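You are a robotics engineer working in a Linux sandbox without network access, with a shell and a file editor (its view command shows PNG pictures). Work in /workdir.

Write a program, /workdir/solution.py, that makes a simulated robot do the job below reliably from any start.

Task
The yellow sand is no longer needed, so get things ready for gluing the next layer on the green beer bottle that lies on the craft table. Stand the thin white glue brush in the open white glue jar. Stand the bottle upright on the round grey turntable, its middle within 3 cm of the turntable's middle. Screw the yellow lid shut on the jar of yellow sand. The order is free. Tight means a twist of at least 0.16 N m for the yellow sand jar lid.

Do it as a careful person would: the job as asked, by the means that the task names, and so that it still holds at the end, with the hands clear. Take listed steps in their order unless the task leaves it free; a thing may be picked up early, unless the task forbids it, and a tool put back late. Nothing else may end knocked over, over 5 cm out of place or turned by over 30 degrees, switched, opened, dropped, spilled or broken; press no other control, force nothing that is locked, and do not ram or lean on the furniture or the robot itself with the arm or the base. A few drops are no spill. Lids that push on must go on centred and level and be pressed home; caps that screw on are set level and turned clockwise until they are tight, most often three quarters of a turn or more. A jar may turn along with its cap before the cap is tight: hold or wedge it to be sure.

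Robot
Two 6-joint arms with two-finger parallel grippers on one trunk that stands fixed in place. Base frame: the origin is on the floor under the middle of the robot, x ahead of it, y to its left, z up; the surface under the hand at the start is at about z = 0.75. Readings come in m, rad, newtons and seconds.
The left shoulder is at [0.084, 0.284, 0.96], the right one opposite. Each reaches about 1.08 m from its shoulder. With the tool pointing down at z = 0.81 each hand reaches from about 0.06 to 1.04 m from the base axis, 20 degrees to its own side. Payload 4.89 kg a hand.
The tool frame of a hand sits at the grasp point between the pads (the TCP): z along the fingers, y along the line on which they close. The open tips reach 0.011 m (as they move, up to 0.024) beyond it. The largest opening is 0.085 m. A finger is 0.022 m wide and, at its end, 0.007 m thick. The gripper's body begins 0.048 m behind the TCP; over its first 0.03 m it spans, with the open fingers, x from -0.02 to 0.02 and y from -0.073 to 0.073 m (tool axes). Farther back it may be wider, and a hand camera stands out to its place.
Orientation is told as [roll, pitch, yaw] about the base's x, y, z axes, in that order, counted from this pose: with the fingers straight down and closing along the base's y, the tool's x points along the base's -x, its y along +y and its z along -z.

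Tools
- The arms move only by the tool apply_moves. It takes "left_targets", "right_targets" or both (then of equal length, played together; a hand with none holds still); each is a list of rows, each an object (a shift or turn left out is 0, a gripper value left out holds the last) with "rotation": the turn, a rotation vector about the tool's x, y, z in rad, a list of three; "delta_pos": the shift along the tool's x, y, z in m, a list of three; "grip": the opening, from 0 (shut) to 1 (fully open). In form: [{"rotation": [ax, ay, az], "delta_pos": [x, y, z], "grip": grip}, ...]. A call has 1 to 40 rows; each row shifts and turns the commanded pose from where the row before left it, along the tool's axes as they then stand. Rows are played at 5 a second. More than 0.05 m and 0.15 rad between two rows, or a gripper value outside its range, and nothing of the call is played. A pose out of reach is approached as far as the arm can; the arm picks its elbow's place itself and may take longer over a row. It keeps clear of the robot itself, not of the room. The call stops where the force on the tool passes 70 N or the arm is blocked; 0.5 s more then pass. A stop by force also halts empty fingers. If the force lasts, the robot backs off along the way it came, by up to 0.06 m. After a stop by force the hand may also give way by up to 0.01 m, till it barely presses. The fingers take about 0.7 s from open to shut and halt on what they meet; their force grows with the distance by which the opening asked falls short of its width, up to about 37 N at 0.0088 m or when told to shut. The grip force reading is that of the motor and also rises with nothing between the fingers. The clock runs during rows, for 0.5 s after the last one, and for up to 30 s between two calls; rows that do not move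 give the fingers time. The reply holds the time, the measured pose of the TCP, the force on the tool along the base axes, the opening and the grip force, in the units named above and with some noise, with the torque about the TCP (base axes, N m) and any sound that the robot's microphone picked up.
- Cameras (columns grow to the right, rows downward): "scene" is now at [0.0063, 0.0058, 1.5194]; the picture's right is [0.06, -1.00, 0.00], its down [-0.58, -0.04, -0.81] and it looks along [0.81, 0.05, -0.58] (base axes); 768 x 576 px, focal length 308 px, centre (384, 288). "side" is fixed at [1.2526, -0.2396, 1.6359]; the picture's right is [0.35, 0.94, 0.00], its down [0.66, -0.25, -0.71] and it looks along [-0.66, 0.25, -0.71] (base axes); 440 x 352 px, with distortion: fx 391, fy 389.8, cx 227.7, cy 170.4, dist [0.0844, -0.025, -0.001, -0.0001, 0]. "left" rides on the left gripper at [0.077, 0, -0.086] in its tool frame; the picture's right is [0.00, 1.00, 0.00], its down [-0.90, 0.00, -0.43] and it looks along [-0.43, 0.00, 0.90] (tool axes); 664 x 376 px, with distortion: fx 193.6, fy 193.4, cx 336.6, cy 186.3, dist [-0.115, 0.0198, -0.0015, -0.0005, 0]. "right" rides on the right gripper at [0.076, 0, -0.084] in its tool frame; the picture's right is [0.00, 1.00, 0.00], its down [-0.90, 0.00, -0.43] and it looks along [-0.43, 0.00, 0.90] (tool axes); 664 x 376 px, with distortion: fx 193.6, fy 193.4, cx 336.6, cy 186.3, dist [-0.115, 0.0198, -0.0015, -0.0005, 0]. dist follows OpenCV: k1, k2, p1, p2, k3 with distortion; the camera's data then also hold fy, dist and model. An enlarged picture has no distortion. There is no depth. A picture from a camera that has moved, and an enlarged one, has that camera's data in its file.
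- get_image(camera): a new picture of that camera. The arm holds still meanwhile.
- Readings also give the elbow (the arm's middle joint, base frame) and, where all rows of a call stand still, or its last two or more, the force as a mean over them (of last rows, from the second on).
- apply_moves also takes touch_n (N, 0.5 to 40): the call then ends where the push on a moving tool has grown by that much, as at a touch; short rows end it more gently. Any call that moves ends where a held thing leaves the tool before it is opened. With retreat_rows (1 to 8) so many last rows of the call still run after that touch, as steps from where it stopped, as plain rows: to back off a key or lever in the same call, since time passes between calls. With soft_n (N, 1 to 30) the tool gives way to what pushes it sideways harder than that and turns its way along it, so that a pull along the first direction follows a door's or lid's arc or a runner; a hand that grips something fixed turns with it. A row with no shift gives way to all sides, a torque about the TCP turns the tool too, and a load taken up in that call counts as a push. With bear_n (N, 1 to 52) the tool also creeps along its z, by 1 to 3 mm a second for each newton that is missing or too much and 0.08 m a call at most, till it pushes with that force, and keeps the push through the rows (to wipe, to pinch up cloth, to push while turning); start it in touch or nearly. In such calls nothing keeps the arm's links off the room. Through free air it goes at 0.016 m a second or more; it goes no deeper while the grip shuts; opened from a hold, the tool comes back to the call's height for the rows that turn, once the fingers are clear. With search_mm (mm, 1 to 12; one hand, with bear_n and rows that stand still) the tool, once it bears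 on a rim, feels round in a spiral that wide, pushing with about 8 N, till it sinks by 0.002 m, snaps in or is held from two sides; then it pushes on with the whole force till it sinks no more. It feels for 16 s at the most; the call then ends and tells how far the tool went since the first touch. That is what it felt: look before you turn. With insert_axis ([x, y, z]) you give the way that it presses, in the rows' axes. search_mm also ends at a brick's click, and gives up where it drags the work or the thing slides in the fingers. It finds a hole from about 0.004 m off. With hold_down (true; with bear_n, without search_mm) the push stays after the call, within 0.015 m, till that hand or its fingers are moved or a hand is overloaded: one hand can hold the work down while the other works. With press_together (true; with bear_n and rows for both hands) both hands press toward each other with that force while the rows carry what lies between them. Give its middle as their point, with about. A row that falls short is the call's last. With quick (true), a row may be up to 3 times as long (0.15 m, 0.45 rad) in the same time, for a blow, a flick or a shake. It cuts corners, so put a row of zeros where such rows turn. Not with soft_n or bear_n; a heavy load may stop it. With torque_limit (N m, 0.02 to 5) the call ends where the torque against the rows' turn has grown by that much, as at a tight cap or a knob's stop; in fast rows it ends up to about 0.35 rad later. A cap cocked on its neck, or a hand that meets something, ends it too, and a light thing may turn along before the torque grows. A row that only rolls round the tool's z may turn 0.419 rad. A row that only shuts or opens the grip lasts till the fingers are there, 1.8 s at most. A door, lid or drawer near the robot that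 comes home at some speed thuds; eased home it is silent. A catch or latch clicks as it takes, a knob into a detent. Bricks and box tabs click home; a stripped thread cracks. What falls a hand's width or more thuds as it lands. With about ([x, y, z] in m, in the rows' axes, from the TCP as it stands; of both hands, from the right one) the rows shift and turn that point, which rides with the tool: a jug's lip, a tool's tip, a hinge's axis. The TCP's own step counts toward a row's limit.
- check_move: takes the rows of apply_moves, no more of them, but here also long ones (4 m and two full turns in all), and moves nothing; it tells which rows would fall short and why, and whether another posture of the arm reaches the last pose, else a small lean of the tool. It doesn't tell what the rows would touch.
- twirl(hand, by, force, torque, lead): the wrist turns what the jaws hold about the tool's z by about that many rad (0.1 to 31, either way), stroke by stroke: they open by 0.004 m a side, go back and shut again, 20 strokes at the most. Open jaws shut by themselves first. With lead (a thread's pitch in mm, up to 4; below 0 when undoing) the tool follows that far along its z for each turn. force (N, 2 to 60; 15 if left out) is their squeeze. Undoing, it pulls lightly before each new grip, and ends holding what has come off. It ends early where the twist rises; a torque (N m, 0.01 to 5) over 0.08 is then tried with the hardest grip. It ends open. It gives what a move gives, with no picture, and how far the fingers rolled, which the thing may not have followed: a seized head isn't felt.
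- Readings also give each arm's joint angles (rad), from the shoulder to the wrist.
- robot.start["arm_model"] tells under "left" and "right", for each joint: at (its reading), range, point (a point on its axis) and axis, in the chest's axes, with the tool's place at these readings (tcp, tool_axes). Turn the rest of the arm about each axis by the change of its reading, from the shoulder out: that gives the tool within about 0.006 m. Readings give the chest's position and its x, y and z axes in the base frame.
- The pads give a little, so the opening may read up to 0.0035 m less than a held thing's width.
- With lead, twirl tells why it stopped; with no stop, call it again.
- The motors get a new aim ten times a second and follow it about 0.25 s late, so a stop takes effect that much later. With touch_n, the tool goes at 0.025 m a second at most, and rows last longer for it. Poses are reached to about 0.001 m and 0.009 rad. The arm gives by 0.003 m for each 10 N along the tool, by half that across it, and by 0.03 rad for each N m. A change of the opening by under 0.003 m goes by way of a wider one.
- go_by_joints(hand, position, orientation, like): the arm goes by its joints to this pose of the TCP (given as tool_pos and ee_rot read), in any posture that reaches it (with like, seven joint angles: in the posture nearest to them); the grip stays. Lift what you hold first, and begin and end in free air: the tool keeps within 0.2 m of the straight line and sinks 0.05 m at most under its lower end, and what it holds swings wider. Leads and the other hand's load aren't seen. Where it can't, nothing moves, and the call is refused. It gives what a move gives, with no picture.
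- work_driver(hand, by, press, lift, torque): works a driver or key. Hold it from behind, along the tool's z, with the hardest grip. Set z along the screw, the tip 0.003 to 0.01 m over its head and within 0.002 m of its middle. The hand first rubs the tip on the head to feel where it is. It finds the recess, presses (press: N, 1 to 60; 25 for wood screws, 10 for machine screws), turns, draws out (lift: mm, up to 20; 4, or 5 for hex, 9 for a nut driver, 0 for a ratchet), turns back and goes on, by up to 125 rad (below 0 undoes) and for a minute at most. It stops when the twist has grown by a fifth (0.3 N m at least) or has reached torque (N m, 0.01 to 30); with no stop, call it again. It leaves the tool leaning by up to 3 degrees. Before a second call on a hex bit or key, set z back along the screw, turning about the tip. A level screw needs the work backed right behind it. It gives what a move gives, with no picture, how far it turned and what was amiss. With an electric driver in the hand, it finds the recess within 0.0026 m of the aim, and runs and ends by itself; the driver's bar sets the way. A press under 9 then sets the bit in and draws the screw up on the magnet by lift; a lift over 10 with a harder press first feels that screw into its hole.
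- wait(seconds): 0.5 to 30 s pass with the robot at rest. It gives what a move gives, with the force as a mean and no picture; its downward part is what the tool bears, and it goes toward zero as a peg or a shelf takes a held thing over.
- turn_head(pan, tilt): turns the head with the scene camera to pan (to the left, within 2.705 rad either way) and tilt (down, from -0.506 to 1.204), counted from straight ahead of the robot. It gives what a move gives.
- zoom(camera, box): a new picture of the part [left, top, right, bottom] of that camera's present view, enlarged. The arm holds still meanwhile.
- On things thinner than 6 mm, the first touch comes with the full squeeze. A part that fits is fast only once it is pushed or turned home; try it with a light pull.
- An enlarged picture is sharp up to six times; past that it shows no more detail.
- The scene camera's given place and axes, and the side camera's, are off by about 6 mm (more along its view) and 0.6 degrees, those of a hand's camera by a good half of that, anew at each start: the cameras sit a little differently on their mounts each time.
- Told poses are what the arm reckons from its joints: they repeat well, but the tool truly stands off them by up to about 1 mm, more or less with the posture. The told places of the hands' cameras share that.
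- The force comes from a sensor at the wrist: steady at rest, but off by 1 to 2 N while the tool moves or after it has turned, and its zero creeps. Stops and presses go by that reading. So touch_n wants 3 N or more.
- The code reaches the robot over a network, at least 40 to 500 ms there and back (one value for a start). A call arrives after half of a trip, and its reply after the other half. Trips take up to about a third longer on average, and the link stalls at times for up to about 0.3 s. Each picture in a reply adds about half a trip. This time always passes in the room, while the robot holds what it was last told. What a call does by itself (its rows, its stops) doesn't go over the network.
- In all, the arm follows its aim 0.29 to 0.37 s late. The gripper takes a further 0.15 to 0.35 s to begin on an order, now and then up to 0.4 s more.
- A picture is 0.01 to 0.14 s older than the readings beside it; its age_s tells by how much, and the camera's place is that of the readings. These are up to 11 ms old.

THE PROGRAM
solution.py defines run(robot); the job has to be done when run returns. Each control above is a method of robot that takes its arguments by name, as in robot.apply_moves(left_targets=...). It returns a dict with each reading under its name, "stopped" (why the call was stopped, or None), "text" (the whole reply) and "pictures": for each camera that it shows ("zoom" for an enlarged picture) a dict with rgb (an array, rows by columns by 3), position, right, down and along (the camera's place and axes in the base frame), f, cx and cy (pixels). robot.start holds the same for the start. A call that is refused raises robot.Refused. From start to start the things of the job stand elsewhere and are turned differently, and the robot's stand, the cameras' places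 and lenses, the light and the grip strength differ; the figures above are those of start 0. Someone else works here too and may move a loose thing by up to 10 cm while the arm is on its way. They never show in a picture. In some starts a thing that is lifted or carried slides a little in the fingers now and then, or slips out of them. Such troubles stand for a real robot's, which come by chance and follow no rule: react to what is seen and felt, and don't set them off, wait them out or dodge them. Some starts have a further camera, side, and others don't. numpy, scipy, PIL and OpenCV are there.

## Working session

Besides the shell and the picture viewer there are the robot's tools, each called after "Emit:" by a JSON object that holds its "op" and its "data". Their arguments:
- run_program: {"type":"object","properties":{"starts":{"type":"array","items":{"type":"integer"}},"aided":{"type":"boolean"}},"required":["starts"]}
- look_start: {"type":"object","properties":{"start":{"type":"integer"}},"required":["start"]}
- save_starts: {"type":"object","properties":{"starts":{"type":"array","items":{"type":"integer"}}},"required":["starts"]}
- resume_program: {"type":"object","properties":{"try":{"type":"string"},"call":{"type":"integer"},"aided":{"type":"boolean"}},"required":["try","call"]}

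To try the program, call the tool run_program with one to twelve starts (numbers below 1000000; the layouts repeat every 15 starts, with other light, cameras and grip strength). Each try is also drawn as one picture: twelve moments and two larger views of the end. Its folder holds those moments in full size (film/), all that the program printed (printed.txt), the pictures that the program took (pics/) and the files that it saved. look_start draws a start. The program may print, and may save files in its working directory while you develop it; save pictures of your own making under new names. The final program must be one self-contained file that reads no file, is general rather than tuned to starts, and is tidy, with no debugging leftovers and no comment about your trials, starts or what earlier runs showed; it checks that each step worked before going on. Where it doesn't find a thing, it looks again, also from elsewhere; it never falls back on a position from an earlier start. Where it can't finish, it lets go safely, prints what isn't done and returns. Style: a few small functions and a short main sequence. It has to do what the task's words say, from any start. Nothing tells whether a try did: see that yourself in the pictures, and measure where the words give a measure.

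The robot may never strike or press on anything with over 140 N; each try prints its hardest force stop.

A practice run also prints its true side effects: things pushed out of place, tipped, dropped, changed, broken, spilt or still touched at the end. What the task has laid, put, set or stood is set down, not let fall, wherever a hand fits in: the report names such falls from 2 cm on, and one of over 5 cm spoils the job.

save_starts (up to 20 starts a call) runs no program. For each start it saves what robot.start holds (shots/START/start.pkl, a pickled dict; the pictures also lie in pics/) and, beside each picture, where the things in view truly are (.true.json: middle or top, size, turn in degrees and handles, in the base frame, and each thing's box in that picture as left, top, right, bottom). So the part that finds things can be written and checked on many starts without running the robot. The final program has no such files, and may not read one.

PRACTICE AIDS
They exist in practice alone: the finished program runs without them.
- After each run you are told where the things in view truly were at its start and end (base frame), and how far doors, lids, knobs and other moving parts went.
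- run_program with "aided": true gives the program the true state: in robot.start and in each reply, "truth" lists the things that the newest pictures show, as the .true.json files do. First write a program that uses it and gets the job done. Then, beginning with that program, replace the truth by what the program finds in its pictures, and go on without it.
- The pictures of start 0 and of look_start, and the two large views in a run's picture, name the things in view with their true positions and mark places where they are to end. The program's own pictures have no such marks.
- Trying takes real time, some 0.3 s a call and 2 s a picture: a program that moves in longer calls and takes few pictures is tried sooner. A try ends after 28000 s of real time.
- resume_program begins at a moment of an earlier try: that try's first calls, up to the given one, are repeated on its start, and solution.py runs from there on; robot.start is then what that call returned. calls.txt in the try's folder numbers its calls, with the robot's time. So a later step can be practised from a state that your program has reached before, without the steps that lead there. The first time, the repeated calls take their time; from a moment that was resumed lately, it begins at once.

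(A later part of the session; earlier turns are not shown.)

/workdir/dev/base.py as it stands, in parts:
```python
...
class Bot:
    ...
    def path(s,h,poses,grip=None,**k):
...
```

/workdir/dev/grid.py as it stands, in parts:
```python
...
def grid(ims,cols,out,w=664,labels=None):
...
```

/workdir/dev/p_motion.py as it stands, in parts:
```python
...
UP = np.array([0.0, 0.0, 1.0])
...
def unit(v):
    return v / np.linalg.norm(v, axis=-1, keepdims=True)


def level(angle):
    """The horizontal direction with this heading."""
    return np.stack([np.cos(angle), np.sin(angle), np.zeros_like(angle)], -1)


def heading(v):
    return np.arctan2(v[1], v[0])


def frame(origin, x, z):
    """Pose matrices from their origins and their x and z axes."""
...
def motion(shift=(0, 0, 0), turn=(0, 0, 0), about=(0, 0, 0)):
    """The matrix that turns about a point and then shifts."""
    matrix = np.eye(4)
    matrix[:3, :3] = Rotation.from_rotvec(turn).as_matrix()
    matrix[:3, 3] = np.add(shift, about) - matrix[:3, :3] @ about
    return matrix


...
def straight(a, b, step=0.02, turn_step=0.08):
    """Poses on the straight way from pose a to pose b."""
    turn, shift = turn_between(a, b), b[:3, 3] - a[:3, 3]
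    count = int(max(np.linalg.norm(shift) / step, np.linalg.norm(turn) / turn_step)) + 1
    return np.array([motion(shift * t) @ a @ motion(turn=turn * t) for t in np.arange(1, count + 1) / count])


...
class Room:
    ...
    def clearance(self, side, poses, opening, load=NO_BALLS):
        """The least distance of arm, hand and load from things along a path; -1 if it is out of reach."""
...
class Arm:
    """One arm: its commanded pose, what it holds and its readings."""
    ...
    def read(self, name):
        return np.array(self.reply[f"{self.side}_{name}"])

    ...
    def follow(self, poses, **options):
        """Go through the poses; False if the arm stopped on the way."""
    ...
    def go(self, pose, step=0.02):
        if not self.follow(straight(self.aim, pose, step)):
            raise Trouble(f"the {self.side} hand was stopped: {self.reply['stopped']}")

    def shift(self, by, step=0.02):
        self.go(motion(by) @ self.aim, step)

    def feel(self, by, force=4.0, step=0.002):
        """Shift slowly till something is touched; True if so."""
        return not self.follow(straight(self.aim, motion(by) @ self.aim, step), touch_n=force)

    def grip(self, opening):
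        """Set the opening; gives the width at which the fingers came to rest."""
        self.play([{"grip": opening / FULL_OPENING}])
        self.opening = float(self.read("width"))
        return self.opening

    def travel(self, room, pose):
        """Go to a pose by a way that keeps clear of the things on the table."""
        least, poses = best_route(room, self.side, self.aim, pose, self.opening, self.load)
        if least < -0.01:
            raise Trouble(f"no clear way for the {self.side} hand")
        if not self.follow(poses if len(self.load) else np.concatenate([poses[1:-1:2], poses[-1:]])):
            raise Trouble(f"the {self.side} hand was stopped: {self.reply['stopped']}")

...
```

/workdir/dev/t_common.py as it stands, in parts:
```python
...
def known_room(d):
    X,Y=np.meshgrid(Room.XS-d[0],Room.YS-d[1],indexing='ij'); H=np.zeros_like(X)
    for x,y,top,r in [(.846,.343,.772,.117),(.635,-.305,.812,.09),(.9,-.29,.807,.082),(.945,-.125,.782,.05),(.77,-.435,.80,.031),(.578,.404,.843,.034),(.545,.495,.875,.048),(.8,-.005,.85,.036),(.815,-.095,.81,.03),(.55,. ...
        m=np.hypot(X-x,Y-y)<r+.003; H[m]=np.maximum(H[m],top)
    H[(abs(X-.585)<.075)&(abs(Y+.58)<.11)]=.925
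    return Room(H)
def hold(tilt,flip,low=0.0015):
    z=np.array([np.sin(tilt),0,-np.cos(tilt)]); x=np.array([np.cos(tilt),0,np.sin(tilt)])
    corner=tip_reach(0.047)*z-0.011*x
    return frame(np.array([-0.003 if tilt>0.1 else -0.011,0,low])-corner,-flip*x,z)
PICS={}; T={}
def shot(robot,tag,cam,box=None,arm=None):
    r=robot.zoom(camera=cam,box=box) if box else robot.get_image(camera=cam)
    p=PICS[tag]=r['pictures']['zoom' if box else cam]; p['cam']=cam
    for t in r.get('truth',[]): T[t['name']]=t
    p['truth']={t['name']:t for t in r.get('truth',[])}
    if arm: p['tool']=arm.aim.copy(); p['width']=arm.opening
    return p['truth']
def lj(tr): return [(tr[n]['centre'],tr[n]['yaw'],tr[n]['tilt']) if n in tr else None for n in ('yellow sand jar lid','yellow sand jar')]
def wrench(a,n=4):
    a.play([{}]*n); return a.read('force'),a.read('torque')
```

Emit:
{"op": "run_program", "data": {"starts": [7,13], "aided": true}}

```text
start 7: the program ran to its end; ended at 110 s after 62 calls; force stops 0; side effects: sand yellow/cap is still touched; picture: runs/010_start7/film.png
truly, at the start (base frame, m): glue brush middle [0.643, 0.381, 0.754], turned -110.0 degrees; glue jar middle [0.528, 0.353, 0.797], turned 90.0 degrees; beer bottle middle [0.564, 0.19, 0.787], turned -148.0 degrees; banding wheel top [0.585, -0.355, 0.812], turned 90.0 degrees; yellow sand jar middle [0.954, -0.055, 0.789], turned 169.0 degrees; small spray bottle trigger middle [0.54, -0.23, 0.93], turned to -0.0 degrees (shut 0.0, open 20.0); red sand jar lid middle [0.508, -0.14, 0.826], turned 87.0 degrees; small spray bottle middle [0.51, -0.235, 0.862], turned -170.0 degrees; pink paint tube cap middle [0.515, 0.422, 0.845], turned 37.0 degrees; paint bottle cap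 middle [0.5, 0.437, 0.85], turned 60.0 degrees; blue sand jar lid middle [0.5, -0.045, 0.826], turned 78.0 degrees; paint bottle cap middle [0.489, 0.456, 0.862], turned 110.0 degrees; purple paint tube cap middle [0.465, 0.436, 0.845], turned -67.0 degrees; white paint tube cap middle [0.525, 0.458, 0.846], turned 108.0 degrees; red sand jar middle [0.508, -0.14, 0.789], turned 87.0 degrees; pink paint tube middle [0.512, 0.426, 0.8], turned 37.0 degrees
truly, at the end (base frame, m): glue brush middle [0.643, 0.381, 0.754], turned -110.0 degrees; glue jar middle [0.528, 0.353, 0.797], turned 90.0 degrees; beer bottle middle [0.564, 0.19, 0.787], turned -148.0 degrees; banding wheel top [0.585, -0.355, 0.812], turned 90.0 degrees; yellow sand jar middle [0.952, -0.059, 0.799], turned 170.0 degrees; yellow sand jar lid middle [0.952, -0.059, 0.839], turned 106.0 degrees; sponge middle [0.895, -0.175, 0.766]; rinsing glass middle [0.75, -0.055, 0.8], turned 90.0 degrees; mixing cup middle [0.765, -0.145, 0.78], turned 90.0 degrees; water bowl middle [0.85, -0.34, 0.778], turned 90.0 degrees; funnel middle [0.627, -0.126, 0.791], turned -70.0 degrees; spares drawer middle [0.541, -0.579, 0.867], slid to 0.0 (shut 0.0, open 0.095); mini drawer chest middle [0.535, -0.63, 0.835], turned 90.0 degrees; plate middle [0.796, 0.293, 0.761], turned 90.0 degrees; sticks drawer middle [0.541, -0.579, 0.785], slid to 0.0 (shut 0.0, open 0.095); glue stick middle [0.495, -0.485, 0.798], turned 90.0 degrees
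truly, parts that move: small spray bottle trigger turns from 0 (shut) to 20 (open) degrees: -0 at the start, -0 to -0 on the way, -0 at the end; banding wheel plate turns from 0 (shut) to 360 (open) degrees: -0 at the start, -0 to -0 on the way, -0 at the end; spares drawer slides from 0 (shut) to 95 (open) mm: 0 at the start, 0 to 0 on the way, 0 at the end; sticks drawer slides from 0 (shut) to 95 (open) mm: 0 at the start, 0 to 0 on the way, 0 at the end
plan 0.0275 0.5
False [0.903 0.029 0.775] [0.903 0.028 0.775]
0.0471 31.0
lifted [([0.906, 0.025, 0.786], 91.0, 0), ([0.954, -0.055, 0.789], 169.0, 0)] [0.905 0.026 0.786]
off (0, 0) True dz -0.0001 F [ 0.3 -0.2  0. ] [([0.955, -0.055, 0.829], 105.0, 0), ([0.955, -0.055, 0.789], 169.0, 0)]
off (0.002, 0) True dz 0.0001 F [0.3 0.5 1.4] [([0.953, -0.053, 0.829], 106.0, 0), ([0.953, -0.054, 0.789], 170.0, 0)]
off (0, 0.002) True dz 0.0002 F [-1.2 -0.6  1.2] [([0.953, -0.056, 0.829], 106.0, 0), ([0.953, -0.056, 0.789], 170.0, 0)]
off (-0.003, 0) True dz -0.0001 F [ 0.1 -1.   1. ] [([0.957, -0.057, 0.829], 106.0, 0), ([0.957, -0.057, 0.789], 170.0, 0)]
off (0, -0.003) True dz 0.0 F [1.1 0.6 1.4] [([0.956, -0.053, 0.829], 106.0, 0), ([0.956, -0.053, 0.789], 170.0, 0)]
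off (0.004, 0) False dz 0.0 F [ 0.  -0.3  5. ] [([0.951, -0.052, 0.829], 106.0, 0), ([0.951, -0.052, 0.789], 170.0, 0)]
off (0, 0.004) False dz -0.0001 F [-0.5 -0.7  5. ] [([0.952, -0.059, 0.829], 106.0, 0), ([0.952, -0.059, 0.789], 170.0, 0)]

start 13: the program ran to its end; ended at 121 s after 64 calls; force stops 0; side effects: water glass tipped; spilled 118 ml or g; water glass was pushed out of place; sand yellow/cap is still touched; something was spilt; picture: runs/010_start13/film.png
truly, at the start (base frame, m): glue brush middle [0.693, 0.381, 0.754], turned -110.0 degrees; glue jar middle [0.578, 0.353, 0.797], turned 90.0 degrees; beer bottle middle [0.614, 0.19, 0.787], turned -148.0 degrees; banding wheel top [0.635, -0.355, 0.812], turned 90.0 degrees; yellow sand jar middle [0.855, 0.026, 0.789], turned 146.0 degrees; small spray bottle trigger middle [0.59, -0.23, 0.93], turned to -0.0 degrees (shut 0.0, open 20.0); paint bottle cap middle [0.539, 0.456, 0.862], turned 110.0 degrees; paint bottle cap middle [0.55, 0.437, 0.85], turned 60.0 degrees; pink paint tube cap middle [0.565, 0.422, 0.845], turned 37.0 degrees; white paint tube cap middle [0.575, 0.458, 0.846], turned 108.0 degrees; purple paint tube cap middle [0.515, 0.436, 0.845], turned -67.0 degrees; pink paint tube middle [0.562, 0.426, 0.8], turned 37.0 degrees; white paint tube middle [0.57, 0.457, 0.801], turned 108.0 degrees; purple paint tube middle [0.521, 0.439, 0.801], turned -67.0 degrees; paint bottle middle [0.539, 0.456, 0.81], turned 110.0 degrees; paint bottle middle [0.55, 0.437, 0.804], turned 60.0 degrees
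truly, at the end (base frame, m): glue brush middle [0.693, 0.381, 0.754], turned -110.0 degrees; glue jar middle [0.578, 0.353, 0.797], turned 90.0 degrees; beer bottle middle [0.614, 0.19, 0.787], turned -148.0 degrees; banding wheel top [0.635, -0.355, 0.812], turned 90.0 degrees; yellow sand jar middle [0.885, 0.064, 0.789], turned 142.0 degrees; yellow sand jar lid middle [0.859, 0.024, 0.839], turned 180.0 degrees; rinsing glass middle [0.824, -0.012, 0.798], turned 103.0 degrees; mixing cup middle [0.815, -0.145, 0.78], turned 90.0 degrees; sponge middle [0.945, -0.175, 0.766]; funnel middle [0.677, -0.126, 0.791], turned -70.0 degrees; plate middle [0.846, 0.293, 0.761], turned 90.0 degrees; blue sand jar lid middle [0.55, -0.045, 0.826], turned 78.0 degrees; blue sand jar middle [0.55, -0.045, 0.789], turned 78.0 degrees; red sand jar lid middle [0.558, -0.14, 0.826], turned 87.0 degrees; red sand jar middle [0.558, -0.14, 0.789], turned 87.0 degrees; small spray bottle trigger middle [0.59, -0.23, 0.93], turned to -0.0 degrees (shut 0.0, open 20.0)
truly, parts that move: small spray bottle trigger turns from 0 (shut) to 20 (open) degrees: -0 at the start, -0 to -0 on the way, -0 at the end; banding wheel plate turns from 0 (shut) to 360 (open) degrees: -0 at the start, -0 to -0 on the way, -0 at the end; spares drawer slides from 0 (shut) to 95 (open) mm: 0 at the start, 0 to 0 on the way, 0 at the end
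plan 0.013932802847358173 0.35
False [0.955 0.025 0.776] [0.955 0.025 0.775]
0.0467 42.0
lifted [([0.955, 0.025, 0.785], 90.0, 0), ([0.855, 0.026, 0.789], 146.0, 0)] [0.956 0.025 0.786]
off (0, 0) False dz -0.0039 F [6.8 7.3 4.6] [([0.855, 0.027, 0.824], 180.0, 0), ([0.885, 0.064, 0.789], 142.0, 0)]
off (0.002, 0) False dz -0.0035 F [0.3 0.3 2.1] [([0.854, 0.024, 0.825], 180.0, 0), ([0.885, 0.064, 0.789], 142.0, 0)]
off (0, 0.002) False dz -0.0031 F [0.7 1.4 0.6] [([0.857, 0.026, 0.825], 180.0, 0), ([0.885, 0.064, 0.789], 142.0, 0)]
off (-0.003, 0) False dz -0.0038 F [0.  0.9 2.2] [([0.857, 0.028, 0.824], 180.0, 0), ([0.885, 0.064, 0.789], 142.0, 0)]
off (0, -0.003) False dz -0.0041 F [-0.7 -0.8  0.8] [([0.853, 0.029, 0.824], 180.0, 0), ([0.885, 0.064, 0.789], 142.0, 0)]
off (0.004, 0) False dz -0.0044 F [-0.9 -0.6  0.4] [([0.852, 0.024, 0.824], 180.0, 0), ([0.885, 0.064, 0.789], 142.0, 0)]
off (0, 0.004) False dz -0.0037 F [1.  0.5 0.3] [([0.859, 0.024, 0.824], 180.0, 0), ([0.885, 0.064, 0.789], 142.0, 0)]
```

```bash
cd /workdir; cat > dev/show.py <<'E'
import sys,pickle; sys.path.insert(0,'/workdir/dev'); from grid import grid
P=pickle.load(open(sys.argv[1]+'/pics.pkl','rb')); ks=sys.argv[4:]
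for k in ks: print(k,[(n,t['centre'],t['yaw'],t['tilt']) for n,t in P[k].get('truth',{}).items() if n in('yellow sand jar','rinsing glass','yellow sand jar lid')],P[k]['tool'][:3,3].round(3) if 'tool' in P[k] else '')
grid([P[k]['rgb'] for k in ks],int(sys.argv[2]),'/workdir/out/a.png',int(sys.argv[3]),ks)
E
python dev/show.py runs/010_start13 2 664 lid_hover lid_near in_hand jar0 jar1 over; cp out/a.png out/b.png; python dev/show.py runs/010_start7 2 664 lid_hover lid_near in_hand jar0 jar1 over
```

```text
lid_hover [('yellow sand jar', [0.855, 0.026, 0.789], 146.0, 0), ('yellow sand jar lid', [0.955, 0.025, 0.755], 90.0, 0), ('rinsing glass', [0.8, -0.055, 0.8], 90.0, 0)] [0.955 0.025 0.855]
lid_near [('yellow sand jar', [0.855, 0.026, 0.789], 146.0, 0), ('yellow sand jar lid', [0.955, 0.025, 0.755], 90.0, 0), ('rinsing glass', [0.8, -0.055, 0.8], 90.0, 0)] [0.955 0.025 0.795]
in_hand [('yellow sand jar', [0.855, 0.026, 0.789], 146.0, 0), ('yellow sand jar lid', [0.955, 0.025, 0.785], 90.0, 0), ('rinsing glass', [0.8, -0.055, 0.8], 90.0, 0)] [0.956 0.025 0.806]
jar0 [('yellow sand jar', [0.855, 0.026, 0.789], 146.0, 0), ('yellow sand jar lid', [0.818, -0.022, 0.858], 180.0, 0), ('rinsing glass', [0.8, -0.055, 0.8], 90.0, 0)] [ 0.818 -0.021  0.878]
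jar1 [('yellow sand jar', [0.855, 0.026, 0.789], 146.0, 0), ('yellow sand jar lid', [0.804, -0.04, 0.856], 180.0, 0), ('rinsing glass', [0.8, -0.055, 0.8], 90.0, 0)] [ 0.804 -0.04   0.876]
over [('yellow sand jar', [0.885, 0.064, 0.789], 142.0, 0), ('yellow sand jar lid', [0.854, 0.025, 0.836], 180.0, 0), ('rinsing glass', [0.831, -0.009, 0.801], 106.0, 58)] [0.854 0.024 0.856]
lid_hover [('yellow sand jar', [0.954, -0.055, 0.789], 169.0, 0), ('yellow sand jar lid', [0.905, 0.025, 0.755], 90.0, 0), ('rinsing glass', [0.75, -0.055, 0.8], 90.0, 0)] [0.903 0.029 0.855]
lid_near [('yellow sand jar', [0.954, -0.055, 0.789], 169.0, 0), ('yellow sand jar lid', [0.905, 0.025, 0.755], 90.0, 0), ('rinsing glass', [0.75, -0.055, 0.8], 90.0, 0)] [0.904 0.029 0.796]
in_hand [('yellow sand jar', [0.954, -0.055, 0.789], 169.0, 0), ('yellow sand jar lid', [0.906, 0.025, 0.786], 91.0, 0), ('rinsing glass', [0.75, -0.055, 0.8], 90.0, 0)] [0.903 0.029 0.805]
jar0 [('yellow sand jar', [0.954, -0.055, 0.789], 169.0, 0), ('yellow sand jar lid', [0.912, -0.013, 0.859], 105.0, 0), ('rinsing glass', [0.75, -0.055, 0.8], 90.0, 0)] [ 0.909 -0.01   0.878]
jar1 [('yellow sand jar', [0.954, -0.055, 0.789], 169.0, 0), ('yellow sand jar lid', [0.895, 0.005, 0.848], 105.0, 0), ('rinsing glass', [0.75, -0.055, 0.8], 90.0, 0)] [0.892 0.008 0.868]
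over [('yellow sand jar', [0.954, -0.055, 0.789], 169.0, 0), ('yellow sand jar lid', [0.955, -0.056, 0.844], 105.0, 0), ('rinsing glass', [0.75, -0.055, 0.8], 90.0, 0)] [ 0.951 -0.053  0.864]
```

View /workdir/out/b.png

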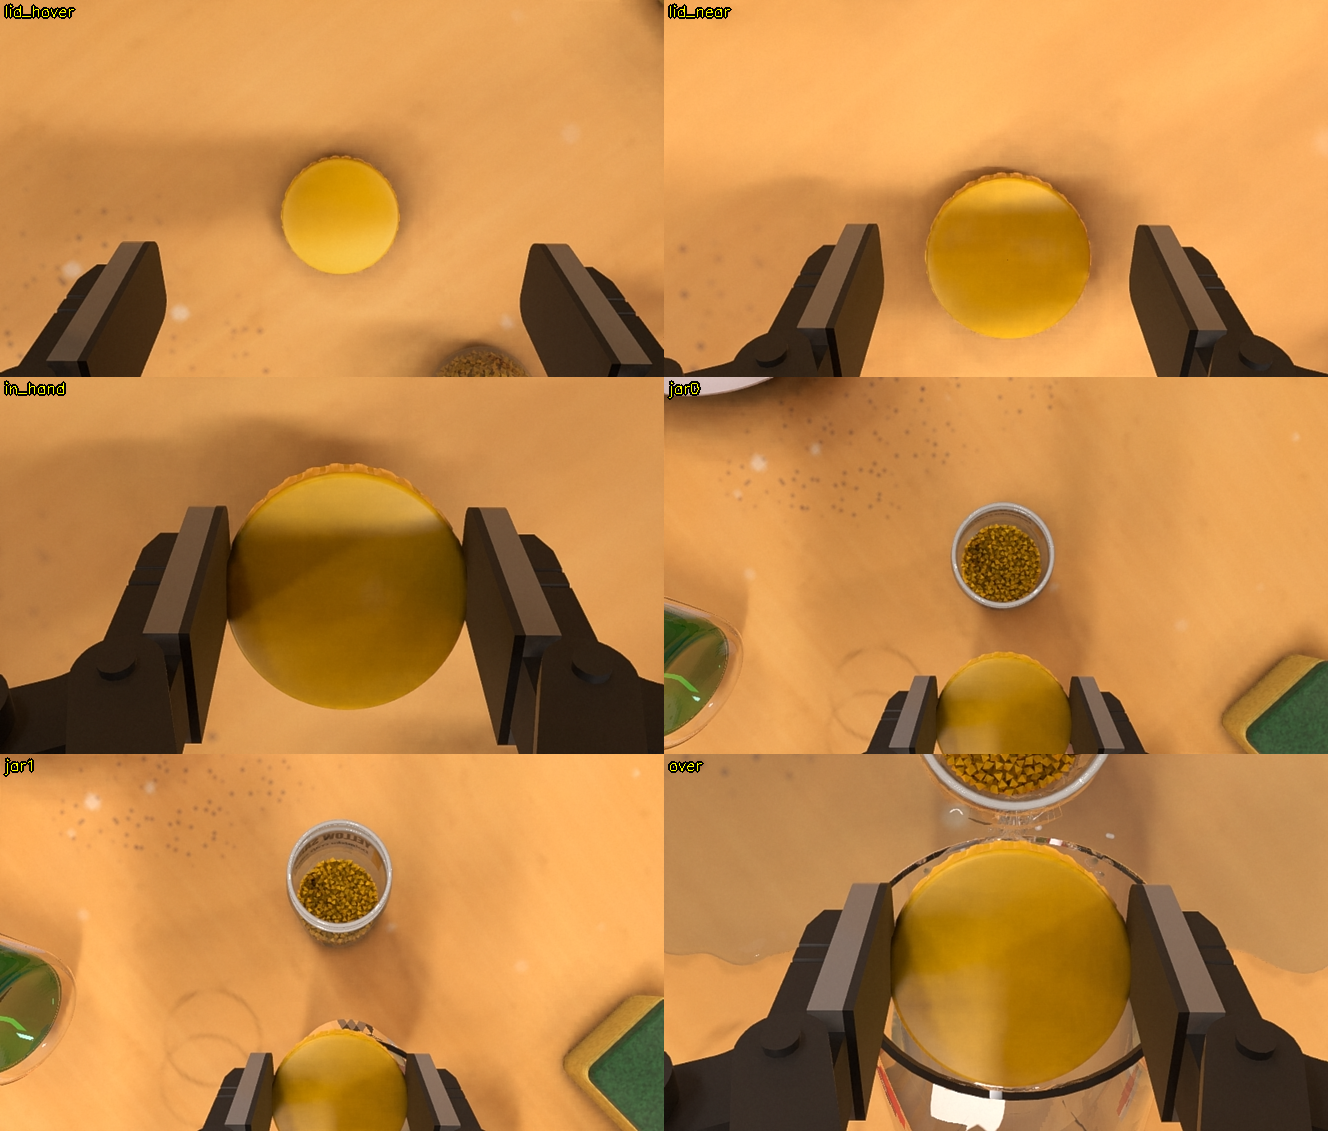

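View /workdir/out/a.png

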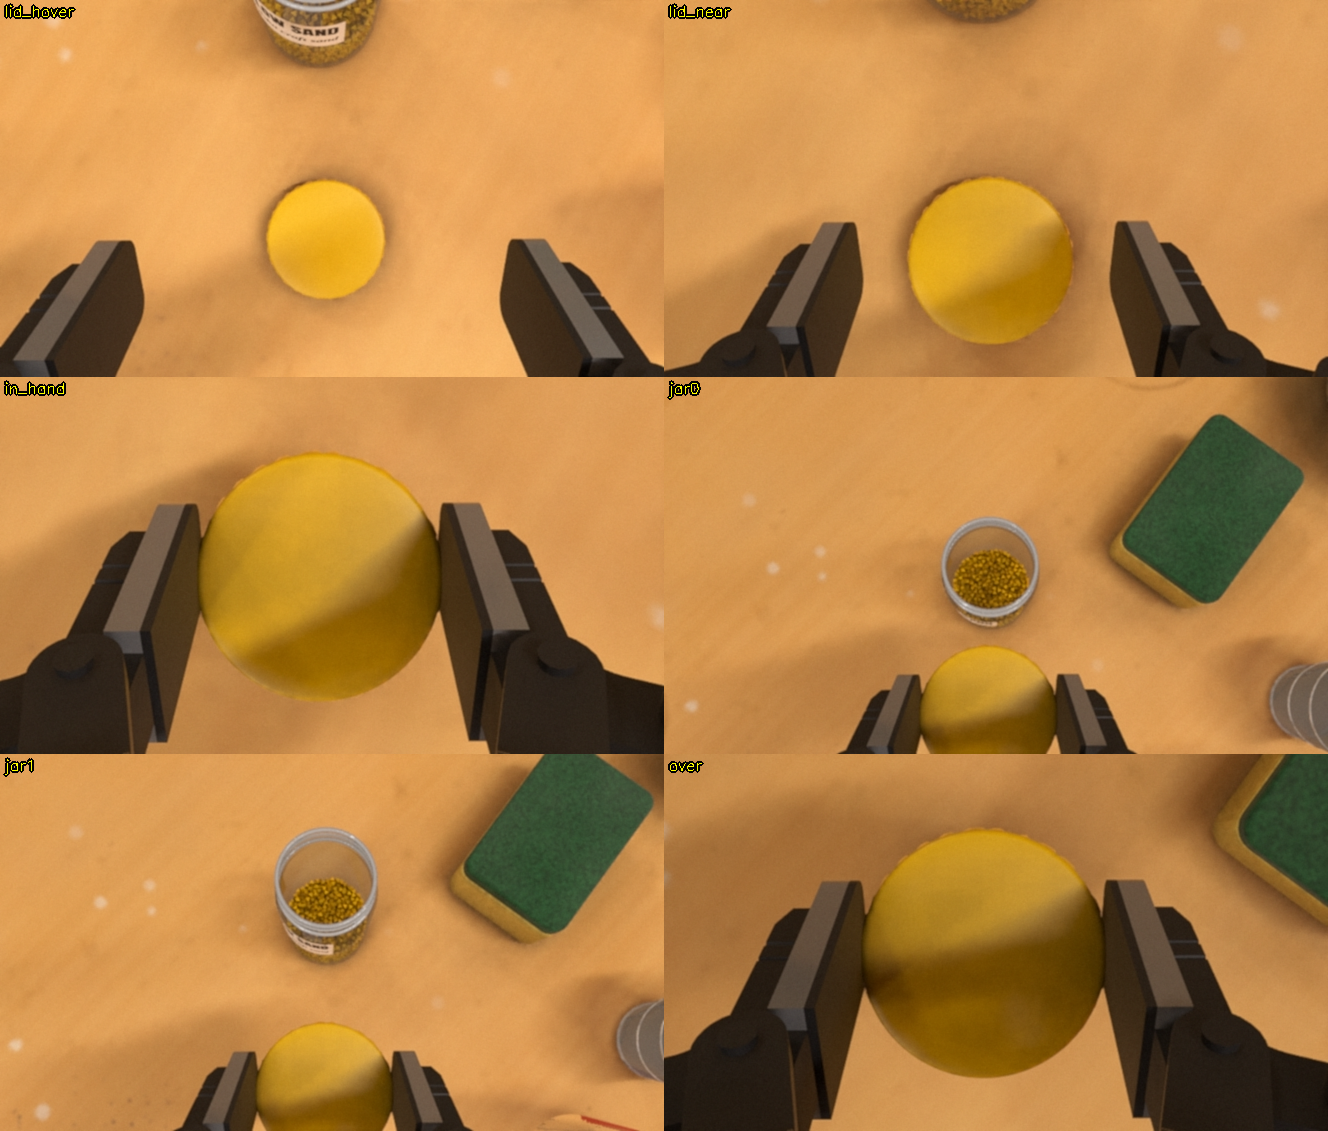

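```bash
cd /workdir; sed -n 18,30p runs/010_start7/calls.txt | cut -c1-150
cat > dev/t_lid2.py <<'E'
def twist(a,centre,w1,w0):
    F,Tq=w1[0]-w0[0],w1[1]-w0[1]
    return round((Tq+np.cross(a.read('tool_pos')-centre,F))[2],3)
def run(robot):
    a=Arm(robot,'left'); p=motion(-0.015*UP)@a.aim; back=-unit(p[:3,2]*[1,1,0]); side=np.cross(UP,back); box=[247,170,427,272]
    print(a.aim[:3,3]); jar=np.array([.954,-.055,.823])
    for off in [(0.005,0),(0,0.005),(-0.004,0),(0,-0.004),(0.003,0),(0,0.003),(-0.002,0),(0,0.0015),(0,0)]:
        a.pressing=False; a.go(motion(0.012*UP+off[0]*back+off[1]*side)@p,0.01); F0,_=wrench(a); a.pressing=True
        t=a.feel(-0.016*UP,6,0.001); F,_=wrench(a); dz=(a.read('tool_pos')-p[:3,3])[2]; print('off',off,t,'dz',round(dz,4),'F',F-F0,lj(shot(robot,f'off{off}','left',box,a)))
        if dz<0.002: break
        a.pressing=False; a.shift(0.014*UP,0.005)
    a.grip(0.062); a.pressing=False
    centre=np.array([*T['yellow sand jar']['centre'][:2],.822]); az=heading(p[:3,2]); rel=hold(0.65,-1,0.002); room=known_room((-.05,-.05))
    A=np.radians(np.arange(-180,180,2.)); ok=np.array([room.clearance('left',straight(motion(-0.025*UP)@g,g),0.062) for g in frame(centre,level(A),UP)@rel])>0.005
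    lab,n=ndimage.label(ok); k=np.argmax(np.bincount(lab)[1:])+1; lo,hi=A[lab==k][[0,-1]]; print('range',np.degrees([lo,hi]))
    a.shift(0.02*UP); a.travel(room,motion(0.02*UP)@frame(centre,level(hi),UP)@rel); a.shift(-0.02*UP)
    for k in range(8):
        a.grip(0); w0=wrench(a); z0=a.read('tool_pos'); a.pressing=True; want=np.array([0,0,8. if k<4 else 35.]); F=np.zeros(3)
        for _ in range(4):
            e=want-F; z=a.aim[:3,2]
            if np.linalg.norm(e)<3: break
            a.shift(-(0.00015*e+0.00015*(e@z)*z),0.003); F=a.read('force')-w0[0]
        print(k,'press',F,'sank',(a.read('tool_pos')-z0)*1000,'aim',(a.aim[:3,3]-z0)*1000)
        s=a.aim; ok=a.follow([motion(turn=-t*UP,about=centre)@s for t in np.linspace(0,hi-lo,int((hi-lo)/0.1)+1)[1:]]); w1=(a.read('force'),a.read('torque')); w2=wrench(a); w3=wrench(a,10)
        a.go(frame(centre,level(lo),UP)@rel,0.004); a.pressing=False; a.grip(0.062); w0=wrench(a)
        print('   twist',[twist(a,centre,w,w0) for w in (w1,w2,w3)],'F',w2[0]-w0[0],ok,lj(shot(robot,f's{k}','left',box,a)))
        centre[:2]=T['yellow sand jar']['centre'][:2]
        a.follow([frame(centre,level(t),UP)@rel for t in np.linspace(lo,hi,10)])
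    pickle.dump(PICS,open('pics.pkl','wb'))
E
cat dev/p_motion.py dev/p_view.py dev/t_common.py dev/t_lid2.py > solution.py
```

```text
18 34.6 s zoom
19 36.5 s apply_moves
20 36.7 s zoom
21 37.8 s apply_moves
22 39.4 s apply_moves
23 43.9 s apply_moves
24 45.5 s apply_moves
25 45.7 s zoom
26 47.2 s apply_moves
27 48.2 s apply_moves
28 49.8 s apply_moves
29 54.3 s apply_moves
30 56.0 s apply_moves
```

```bash
cd /workdir; sed -n 1,18p runs/010_start7/calls.txt | cut -c1-100 | tr '\n' ';'; ls runs/010_start7/pics | grep png | tr '\n' ' '
```

```text
1 4.1 s apply_moves;2 8.2 s apply_moves;3 9.5 s turn_head;4 9.7 s get_image;5 17.6 s apply_moves;6 17.8 s zoom;7 18.1 s zoom;8 19.8 s apply_moves;9 21.2 s apply_moves;10 21.4 s zoom;11 24.5 s apply_moves;12 26.7 s apply_moves;13 28.3 s apply_moves;14 28.5 s zoom;15 32.9 s apply_moves;16 33.1 s zoom;17 34.4 s apply_moves;18 34.6 s zoom;000_left.png 000_right.png 000_scene.png 000_side.png 005_scene.png 008_zoom.png 009_zoom.png 012_zoom.png 017_zoom.png 020_zoom.png 022_zoom.png 024_zoom.png 031_zoom.png 038_zoom.png 046_zoom.png 053_zoom.png 061_zoom.png 068_zoom.png 076_zoom.png 
```

Emit:
{"op": "resume_program", "data": {"try": "010_start7", "call": 19, "aided": true}}

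```text
start 7: the program ran to its end; ended at 308 s after 166 calls; force stops 0; side effects: none; picture: runs/011_start7/film.png
truly, at the start (base frame, m): glue brush middle [0.643, 0.381, 0.754], turned -110.0 degrees; glue jar middle [0.528, 0.353, 0.797], turned 90.0 degrees; beer bottle middle [0.564, 0.19, 0.787], turned -148.0 degrees; banding wheel top [0.585, -0.355, 0.812], turned 90.0 degrees; yellow sand jar middle [0.954, -0.055, 0.789], turned 169.0 degrees; small spray bottle trigger middle [0.54, -0.23, 0.93], turned to -0.0 degrees (shut 0.0, open 20.0); red sand jar lid middle [0.508, -0.14, 0.826], turned 87.0 degrees; small spray bottle middle [0.51, -0.235, 0.862], turned -170.0 degrees; pink paint tube cap middle [0.515, 0.422, 0.845], turned 37.0 degrees; paint bottle cap middle [0.5, 0.437, 0.85], turned 60.0 degrees; blue sand jar lid middle [0.5, -0.045, 0.826], turned 78.0 degrees; paint bottle cap middle [0.489, 0.456, 0.862], turned 110.0 degrees; purple paint tube cap middle [0.465, 0.436, 0.845], turned -67.0 degrees; white paint tube cap middle [0.525, 0.458, 0.846], turned 108.0 degrees; red sand jar middle [0.508, -0.14, 0.789], turned 87.0 degrees; pink paint tube middle [0.512, 0.426, 0.8], turned 37.0 degrees
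truly, at the end (base frame, m): glue brush middle [0.643, 0.381, 0.754], turned -110.0 degrees; glue jar middle [0.528, 0.353, 0.797], turned 90.0 degrees; beer bottle middle [0.564, 0.19, 0.787], turned -148.0 degrees; banding wheel top [0.585, -0.355, 0.812], turned 90.0 degrees; yellow sand jar middle [0.958, -0.054, 0.789], turned 131.0 degrees; yellow sand jar lid middle [0.958, -0.054, 0.826], turned 130.0 degrees; sponge middle [0.895, -0.175, 0.766]; rinsing glass middle [0.75, -0.055, 0.8], turned 90.0 degrees; mixing cup middle [0.765, -0.145, 0.78], turned 90.0 degrees; water bowl middle [0.85, -0.34, 0.778], turned 90.0 degrees; funnel middle [0.627, -0.126, 0.791], turned -70.0 degrees; spares drawer middle [0.541, -0.579, 0.867], slid to 0.0 (shut 0.0, open 0.095); mini drawer chest middle [0.535, -0.63, 0.835], turned 90.0 degrees; plate middle [0.796, 0.293, 0.761], turned 90.0 degrees; sticks drawer middle [0.541, -0.579, 0.785], slid to 0.0 (shut 0.0, open 0.095); glue stick middle [0.495, -0.485, 0.798], turned 90.0 degrees
truly, parts that move: small spray bottle trigger turns from 0 (shut) to 20 (open) degrees: -0 at the start, -0 to -0 on the way, -0 at the end; banding wheel plate turns from 0 (shut) to 360 (open) degrees: -0 at the start, -0 to -0 on the way, -0 at the end; spares drawer slides from 0 (shut) to 95 (open) mm: 0 at the start, 0 to 0 on the way, 0 at the end; sticks drawer slides from 0 (shut) to 95 (open) mm: 0 at the start, 0 to 0 on the way, 0 at the end
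0.2] [([0.953, -0.055, 0.834], 106.0, 0), ([0.954, -0.055, 0.789], 169.0, 0)]
off (0, 0.003) True dz 0.0044 F [ 0.2 -0.9  0.2] [([0.953, -0.058, 0.834], 106.0, 1), ([0.954, -0.055, 0.789], 169.0, 0)]
off (-0.002, 0) True dz 0.0044 F [1.1 0.7 1.6] [([0.956, -0.058, 0.834], 106.0, 0), ([0.955, -0.055, 0.789], 169.0, 0)]
off (0, 0.0015) True dz 0.0042 F [-1.1  0.3 -0.2] [([0.954, -0.058, 0.833], 106.0, 0), ([0.955, -0.055, 0.789], 169.0, 0)]
off (0, 0) True dz 0.0044 F [-0.6  1.5  0.5] [([0.954, -0.057, 0.834], 106.0, 0), ([0.955, -0.055, 0.789], 169.0, 0)]
range [-74. -32.]
0 press [-0.5  0.2  5.9] sank [ 0.4 -0.3 -0.8] aim [ 0.931 -0.432 -3.925]
   twist [np.float64(0.023), np.float64(-0.029), np.float64(-0.041)] F [-0.4  0.9  6.3] True [([0.955, -0.055, 0.829], 64.0, 0), ([0.955, -0.055, 0.789], 169.0, 0)]
1 press [-0.4  0.2  5.2] sank [ 0.3  0.  -0.1] aim [ 0.886 -0.694 -4.896]
   twist [np.float64(0.015), np.float64(0.04), np.float64(0.008)] F [ 0.2 -1.   7.7] True [([0.955, -0.055, 0.828], 21.0, 0), ([0.955, -0.055, 0.789], 165.0, 0)]
2 press [-0.8  1.3  5.9] sank [ 0.7 -0.2 -0.3] aim [ 0.97  -0.438 -3.973]
   twist [np.float64(0.108), np.float64(0.063), np.float64(0.021)] F [-0.4  0.   6.2] True [([0.956, -0.055, 0.828], -20.0, 0), ([0.956, -0.055, 0.789], 157.0, 0)]
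3 press [-0.6  0.2  5.9] sank [ 0.8 -0.4  0. ] aim [ 0.942 -0.41  -3.937]
   twist [np.float64(-0.004), np.float64(-0.013), np.float64(0.009)] F [ 0.5 -0.3  6.9] True [([0.957, -0.056, 0.828], -62.0, 0), ([0.957, -0.056, 0.789], 147.0, 0)]
4 press [-4.1  1.9 26. ] sank [ 1.9 -1.1 -0.4] aim [  2.714  -1.534 -19.82 ]
   twist [np.float64(0.033), np.float64(0.01), np.float64(0.04)] F [-2.1  2.4 27.2] True [([0.957, -0.055, 0.827], -104.0, 0), ([0.957, -0.055, 0.789], 146.0, 0)]
5 press [-3.7  1.4 27.6] sank [ 2.4 -1.4 -0.5] aim [  2.832  -1.87  -19.204]
   twist [np.float64(0.105), np.float64(0.038), np.float64(0.045)] F [-1.5  1.5 29.2] True [([0.958, -0.054, 0.827], -146.0, 0), ([0.958, -0.054, 0.789], 145.0, 0)]
6 press [-3.8  1.7 26.2] sank [ 2.4 -1.1 -0.2] aim [  3.     -1.751 -19.225]
   twist [np.float64(0.066), np.float64(-0.023), np.float64(-0.024)] F [-0.3  2.3 26.8] True [([0.958, -0.053, 0.826], 172.0, 0), ([0.958, -0.053, 0.789], 144.0, 0)]
7 press [-5.5  1.8 28.6] sank [ 2.5 -1.  -0.3] aim [  3.099  -1.707 -19.867]
   twist [np.float64(0.097), np.float64(-0.026), np.float64(-0.059)] F [ 0.8  0.2 27.8] True [([0.958, -0.054, 0.826], 130.0, 0), ([0.958, -0.054, 0.789], 131.0, 0)]
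```

```bash
cd /workdir; head -7 runs/011_start7/printed.txt | cut -c1-200; sed -n '95,125p' runs/011_start7/calls.txt | tr '\n' ';'; python - <<'E'
import pickle
P=pickle.load(open('runs/011_start7/pics.pkl','rb')); print(list(P))
E
python dev/show.py runs/011_start7 2 664 'off(0.005, 0)' 'off(0, 0)' s0 s7 >/dev/null
```

```text
[ 0.951 -0.053  0.864]
off (0.005, 0) True dz 0.0043 F [-0.1 -0.2  0. ] [([0.951, -0.053, 0.834], 105.0, 0), ([0.954, -0.055, 0.789], 169.0, 0)]
off (0, 0.005) True dz 0.0042 F [-0.2  0.9  0.6] [([0.951, -0.059, 0.833], 106.0, 0), ([0.954, -0.055, 0.789], 169.0, 0)]
off (-0.004, 0) True dz 0.0042 F [ 0.1  0.4 -0.5] [([0.958, -0.06, 0.833], 106.0, 0), ([0.954, -0.055, 0.789], 169.0, 0)]
off (0, -0.004) True dz 0.0044 F [-0.2  0.4  1.8] [([0.958, -0.054, 0.834], 106.0, 0), ([0.954, -0.055, 0.789], 169.0, 0)]
off (0.003, 0) True dz 0.0044 F [-0.2  0.4 -0.2] [([0.953, -0.055, 0.834], 106.0, 0), ([0.954, -0.055, 0.789], 169.0, 0)]
off (0, 0.003) True dz 0.0044 F [ 0.2 -0.9  0.2] [([0.953, -0.058, 0.834], 106.0, 1), ([0.954, -0.055, 0.789], 169.0, 0)]
95 157.8 s apply_moves;96 160.3 s apply_moves;97 161.9 s apply_moves;98 164.7 s apply_moves;99 166.0 s apply_moves;100 167.4 s apply_moves;101 169.0 s apply_moves;102 169.2 s zoom;103 172.1 s apply_moves;104 174.3 s apply_moves;105 175.9 s apply_moves;106 176.9 s apply_moves;107 178.1 s apply_moves;108 179.1 s apply_moves;109 181.3 s apply_moves;110 182.9 s apply_moves;111 185.7 s apply_moves;112 186.7 s apply_moves;113 188.4 s apply_moves;114 190.0 s apply_moves;115 190.2 s zoom;116 193.1 s apply_moves;117 195.3 s apply_moves;118 196.9 s apply_moves;119 197.9 s apply_moves;120 198.9 s apply_moves;121 199.9 s apply_moves;122 202.2 s apply_moves;123 203.8 s apply_moves;124 206.6 s apply_moves;125 207.6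 s apply_moves;['off(0.005, 0)', 'off(0, 0.005)', 'off(-0.004, 0)', 'off(0, -0.004)', 'off(0.003, 0)', 'off(0, 0.003)', 'off(-0.002, 0)', 'off(0, 0.0015)', 'off(0, 0)', 's0', 's1', 's2', 's3', 's4', 's5', 's6', 's7']
```

View /workdir/out/a.png

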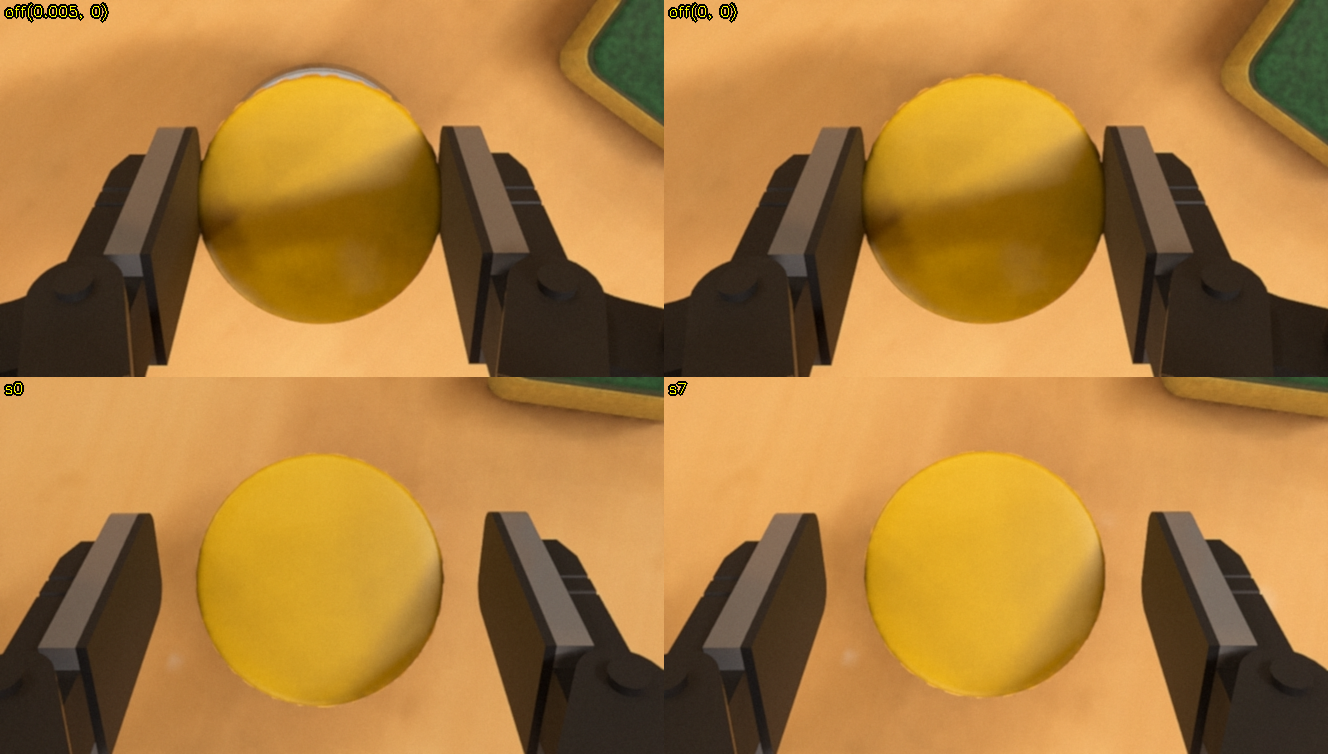

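```bash
cd /workdir; tail -2 runs/011_start7/calls.txt; cat > dev/t_lid3.py <<'E'
def twist(a,centre,w1,w0):
    F,Tq=w1[0]-w0[0],w1[1]-w0[1]
    return float(round((Tq+np.cross(a.read('tool_pos')-centre,F))[2],3))
def run(robot):
    a=Arm(robot,'left'); box=[247,170,427,272]; shot(robot,'x','left',box,a)
    centre=np.array([*T['yellow sand jar']['centre'][:2],.822]); rel=hold(0.65,-1,0.002); lo,hi=np.radians([-74,-32])
    for k in range(6):
        a.go(frame(centre,level(hi),UP)@rel)
        a.grip(0); w00=wrench(a); z0=a.read('tool_pos'); a.pressing=True; want=np.array([0,0,[30,30,30,40,40,20][k]]); F=np.zeros(3)
        for _ in range(4):
            e=want-F; z=a.aim[:3,2]
            if np.linalg.norm(e)<3: break
            a.shift(-1.6*(0.00015*e+0.00015*(e@z)*z),0.004); F=a.read('force')-w00[0]
        w01=wrench(a); print(k,'press',F,'sank',(a.read('tool_pos')-z0)*1000,'aim',(a.aim[:3,3]-z0)*1000,'tw',twist(a,centre,w01,w00))
        s=a.aim; ok=a.follow([motion(turn=-t*UP,about=centre)@s for t in np.linspace(0,hi-lo,int((hi-lo)/0.1)+1)[1:]]); w1=(a.read('force'),a.read('torque')); w2=wrench(a,2); w3=wrench(a,10)
        a.go(frame(centre,level(lo),UP)@rel,0.004); w4=wrench(a); a.pressing=False; a.grip(0.062); w0=wrench(a); w5=wrench(a)
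        print('   twist',[twist(a,centre,w,w0) for w in (w1,w2,w3,w4,w5,w00)],'F',w2[0]-w0[0],ok,lj(shot(robot,f's{k}','left',box,a)))
        centre[:2]=T['yellow sand jar']['centre'][:2]
        a.follow([frame(centre,level(t),UP)@rel for t in np.linspace(lo,hi,10)])
E
cat dev/p_motion.py dev/p_view.py dev/t_common.py dev/t_lid3.py > solution.py
```

```text
184 304.9 s zoom
185 307.8 s apply_moves
```

Emit:
{"op": "resume_program", "data": {"try": "011_start7", "call": 185, "aided": true}}

```text
start 7: the program ran to its end; ended at 482 s after 109 calls; force stops 0; side effects: none; picture: runs/012_start7/film.png
truly, at the start (base frame, m): glue brush middle [0.643, 0.381, 0.754], turned -110.0 degrees; glue jar middle [0.528, 0.353, 0.797], turned 90.0 degrees; beer bottle middle [0.564, 0.19, 0.787], turned -148.0 degrees; banding wheel top [0.585, -0.355, 0.812], turned 90.0 degrees; yellow sand jar middle [0.954, -0.055, 0.789], turned 169.0 degrees; small spray bottle trigger middle [0.54, -0.23, 0.93], turned to -0.0 degrees (shut 0.0, open 20.0); red sand jar lid middle [0.508, -0.14, 0.826], turned 87.0 degrees; small spray bottle middle [0.51, -0.235, 0.862], turned -170.0 degrees; pink paint tube cap middle [0.515, 0.422, 0.845], turned 37.0 degrees; paint bottle cap middle [0.5, 0.437, 0.85], turned 60.0 degrees; blue sand jar lid middle [0.5, -0.045, 0.826], turned 78.0 degrees; paint bottle cap middle [0.489, 0.456, 0.862], turned 110.0 degrees; purple paint tube cap middle [0.465, 0.436, 0.845], turned -67.0 degrees; white paint tube cap middle [0.525, 0.458, 0.846], turned 108.0 degrees; red sand jar middle [0.508, -0.14, 0.789], turned 87.0 degrees; pink paint tube middle [0.512, 0.426, 0.8], turned 37.0 degrees
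truly, at the end (base frame, m): glue jar middle [0.528, 0.353, 0.797], turned 90.0 degrees; beer bottle middle [0.564, 0.19, 0.787], turned -148.0 degrees; banding wheel top [0.585, -0.355, 0.812], turned 90.0 degrees; yellow sand jar middle [0.956, -0.049, 0.789], turned -109.0 degrees; yellow sand jar lid middle [0.956, -0.049, 0.826], turned -117.0 degrees; sponge middle [0.895, -0.175, 0.766]; rinsing glass middle [0.75, -0.055, 0.8], turned 90.0 degrees; mixing cup middle [0.765, -0.145, 0.78], turned 90.0 degrees; water bowl middle [0.85, -0.34, 0.778], turned 90.0 degrees; funnel middle [0.627, -0.126, 0.791], turned -70.0 degrees; spares drawer middle [0.541, -0.579, 0.867], slid to 0.0 (shut 0.0, open 0.095); plate middle [0.796, 0.293, 0.761], turned 90.0 degrees; mini drawer chest middle [0.535, -0.63, 0.835], turned 90.0 degrees; sticks drawer middle [0.541, -0.579, 0.785], slid to 0.0 (shut 0.0, open 0.095); glue stick middle [0.495, -0.485, 0.798], turned 90.0 degrees
truly, parts that move: small spray bottle trigger turns from 0 (shut) to 20 (open) degrees: -0 at the start, -0 to -0 on the way, -0 at the end; spares drawer slides from 0 (shut) to 95 (open) mm: 0 at the start, 0 to 0 on the way, 0 at the end; sticks drawer slides from 0 (shut) to 95 (open) mm: 0 at the start, 0 to 0 on the way, 0 at the end
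0 press [-1.   1.6 27.8] sank [ 3.2 -1.4 -0.3] aim [  2.094  -1.2   -20.197] tw -0.011
   twist [0.197, 0.132, 0.055, -0.002, -0.001, 0.035] F [-0.9 -2.7 28.2] True [([0.958, -0.053, 0.826], 88.0, 0), ([0.958, -0.053, 0.789], 91.0, 0)]
1 press [-1.7  1.6 27.4] sank [ 2.7 -1.2 -0.7] aim [  1.88   -1.468 -21.292] tw -0.003
   twist [0.291, 0.099, 0.07, -0.01, 0.011, 0.003] F [-0.5 -4.4 31. ] True [([0.959, -0.052, 0.826], 46.0, 0), ([0.959, -0.052, 0.789], 50.0, 0)]
2 press [-1.   0.6 26.6] sank [ 2.2 -2.1  0. ] aim [  1.786  -1.355 -19.502] tw 0.082
   twist [0.168, 0.075, 0.001, 0.01, -0.0, -0.048] F [-1.4 -2.9 29.3] True [([0.959, -0.052, 0.826], 4.0, 0), ([0.959, -0.052, 0.789], 8.0, 0)]
3 press [-0.8  1.6 35.6] sank [ 2.7 -1.9 -0.7] aim [  1.825  -1.931 -26.665] tw 0.008
   twist [0.086, -0.032, -0.074, -0.067, -0.065, -0.076] F [ 0.6  2.8 37.7] True [([0.956, -0.051, 0.826], -38.0, 0), ([0.956, -0.051, 0.789], -30.0, 0)]
4 press [ 0.4  0.2 34.7] sank [ 3.3 -1.8 -0.8] aim [  1.884  -1.435 -26.052] tw -0.051
   twist [0.191, 0.089, 0.056, 0.043, -0.0, 0.056] F [ 0.7 -2.2 33.4] True [([0.955, -0.05, 0.826], -75.0, 0), ([0.955, -0.05, 0.789], -66.0, 0)]
5 press [-2.8  1.3 19.4] sank [ 2.  -1.5 -0.5] aim [  2.049  -1.456 -13.481] tw 0.04
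   twist [0.08, -0.015, -0.003, 0.03, 0.011, -0.026] F [ 0.  -3.1 20.9] True [([0.956, -0.049, 0.826], -117.0, 0), ([0.956, -0.049, 0.789], -109.0, 0)]
```

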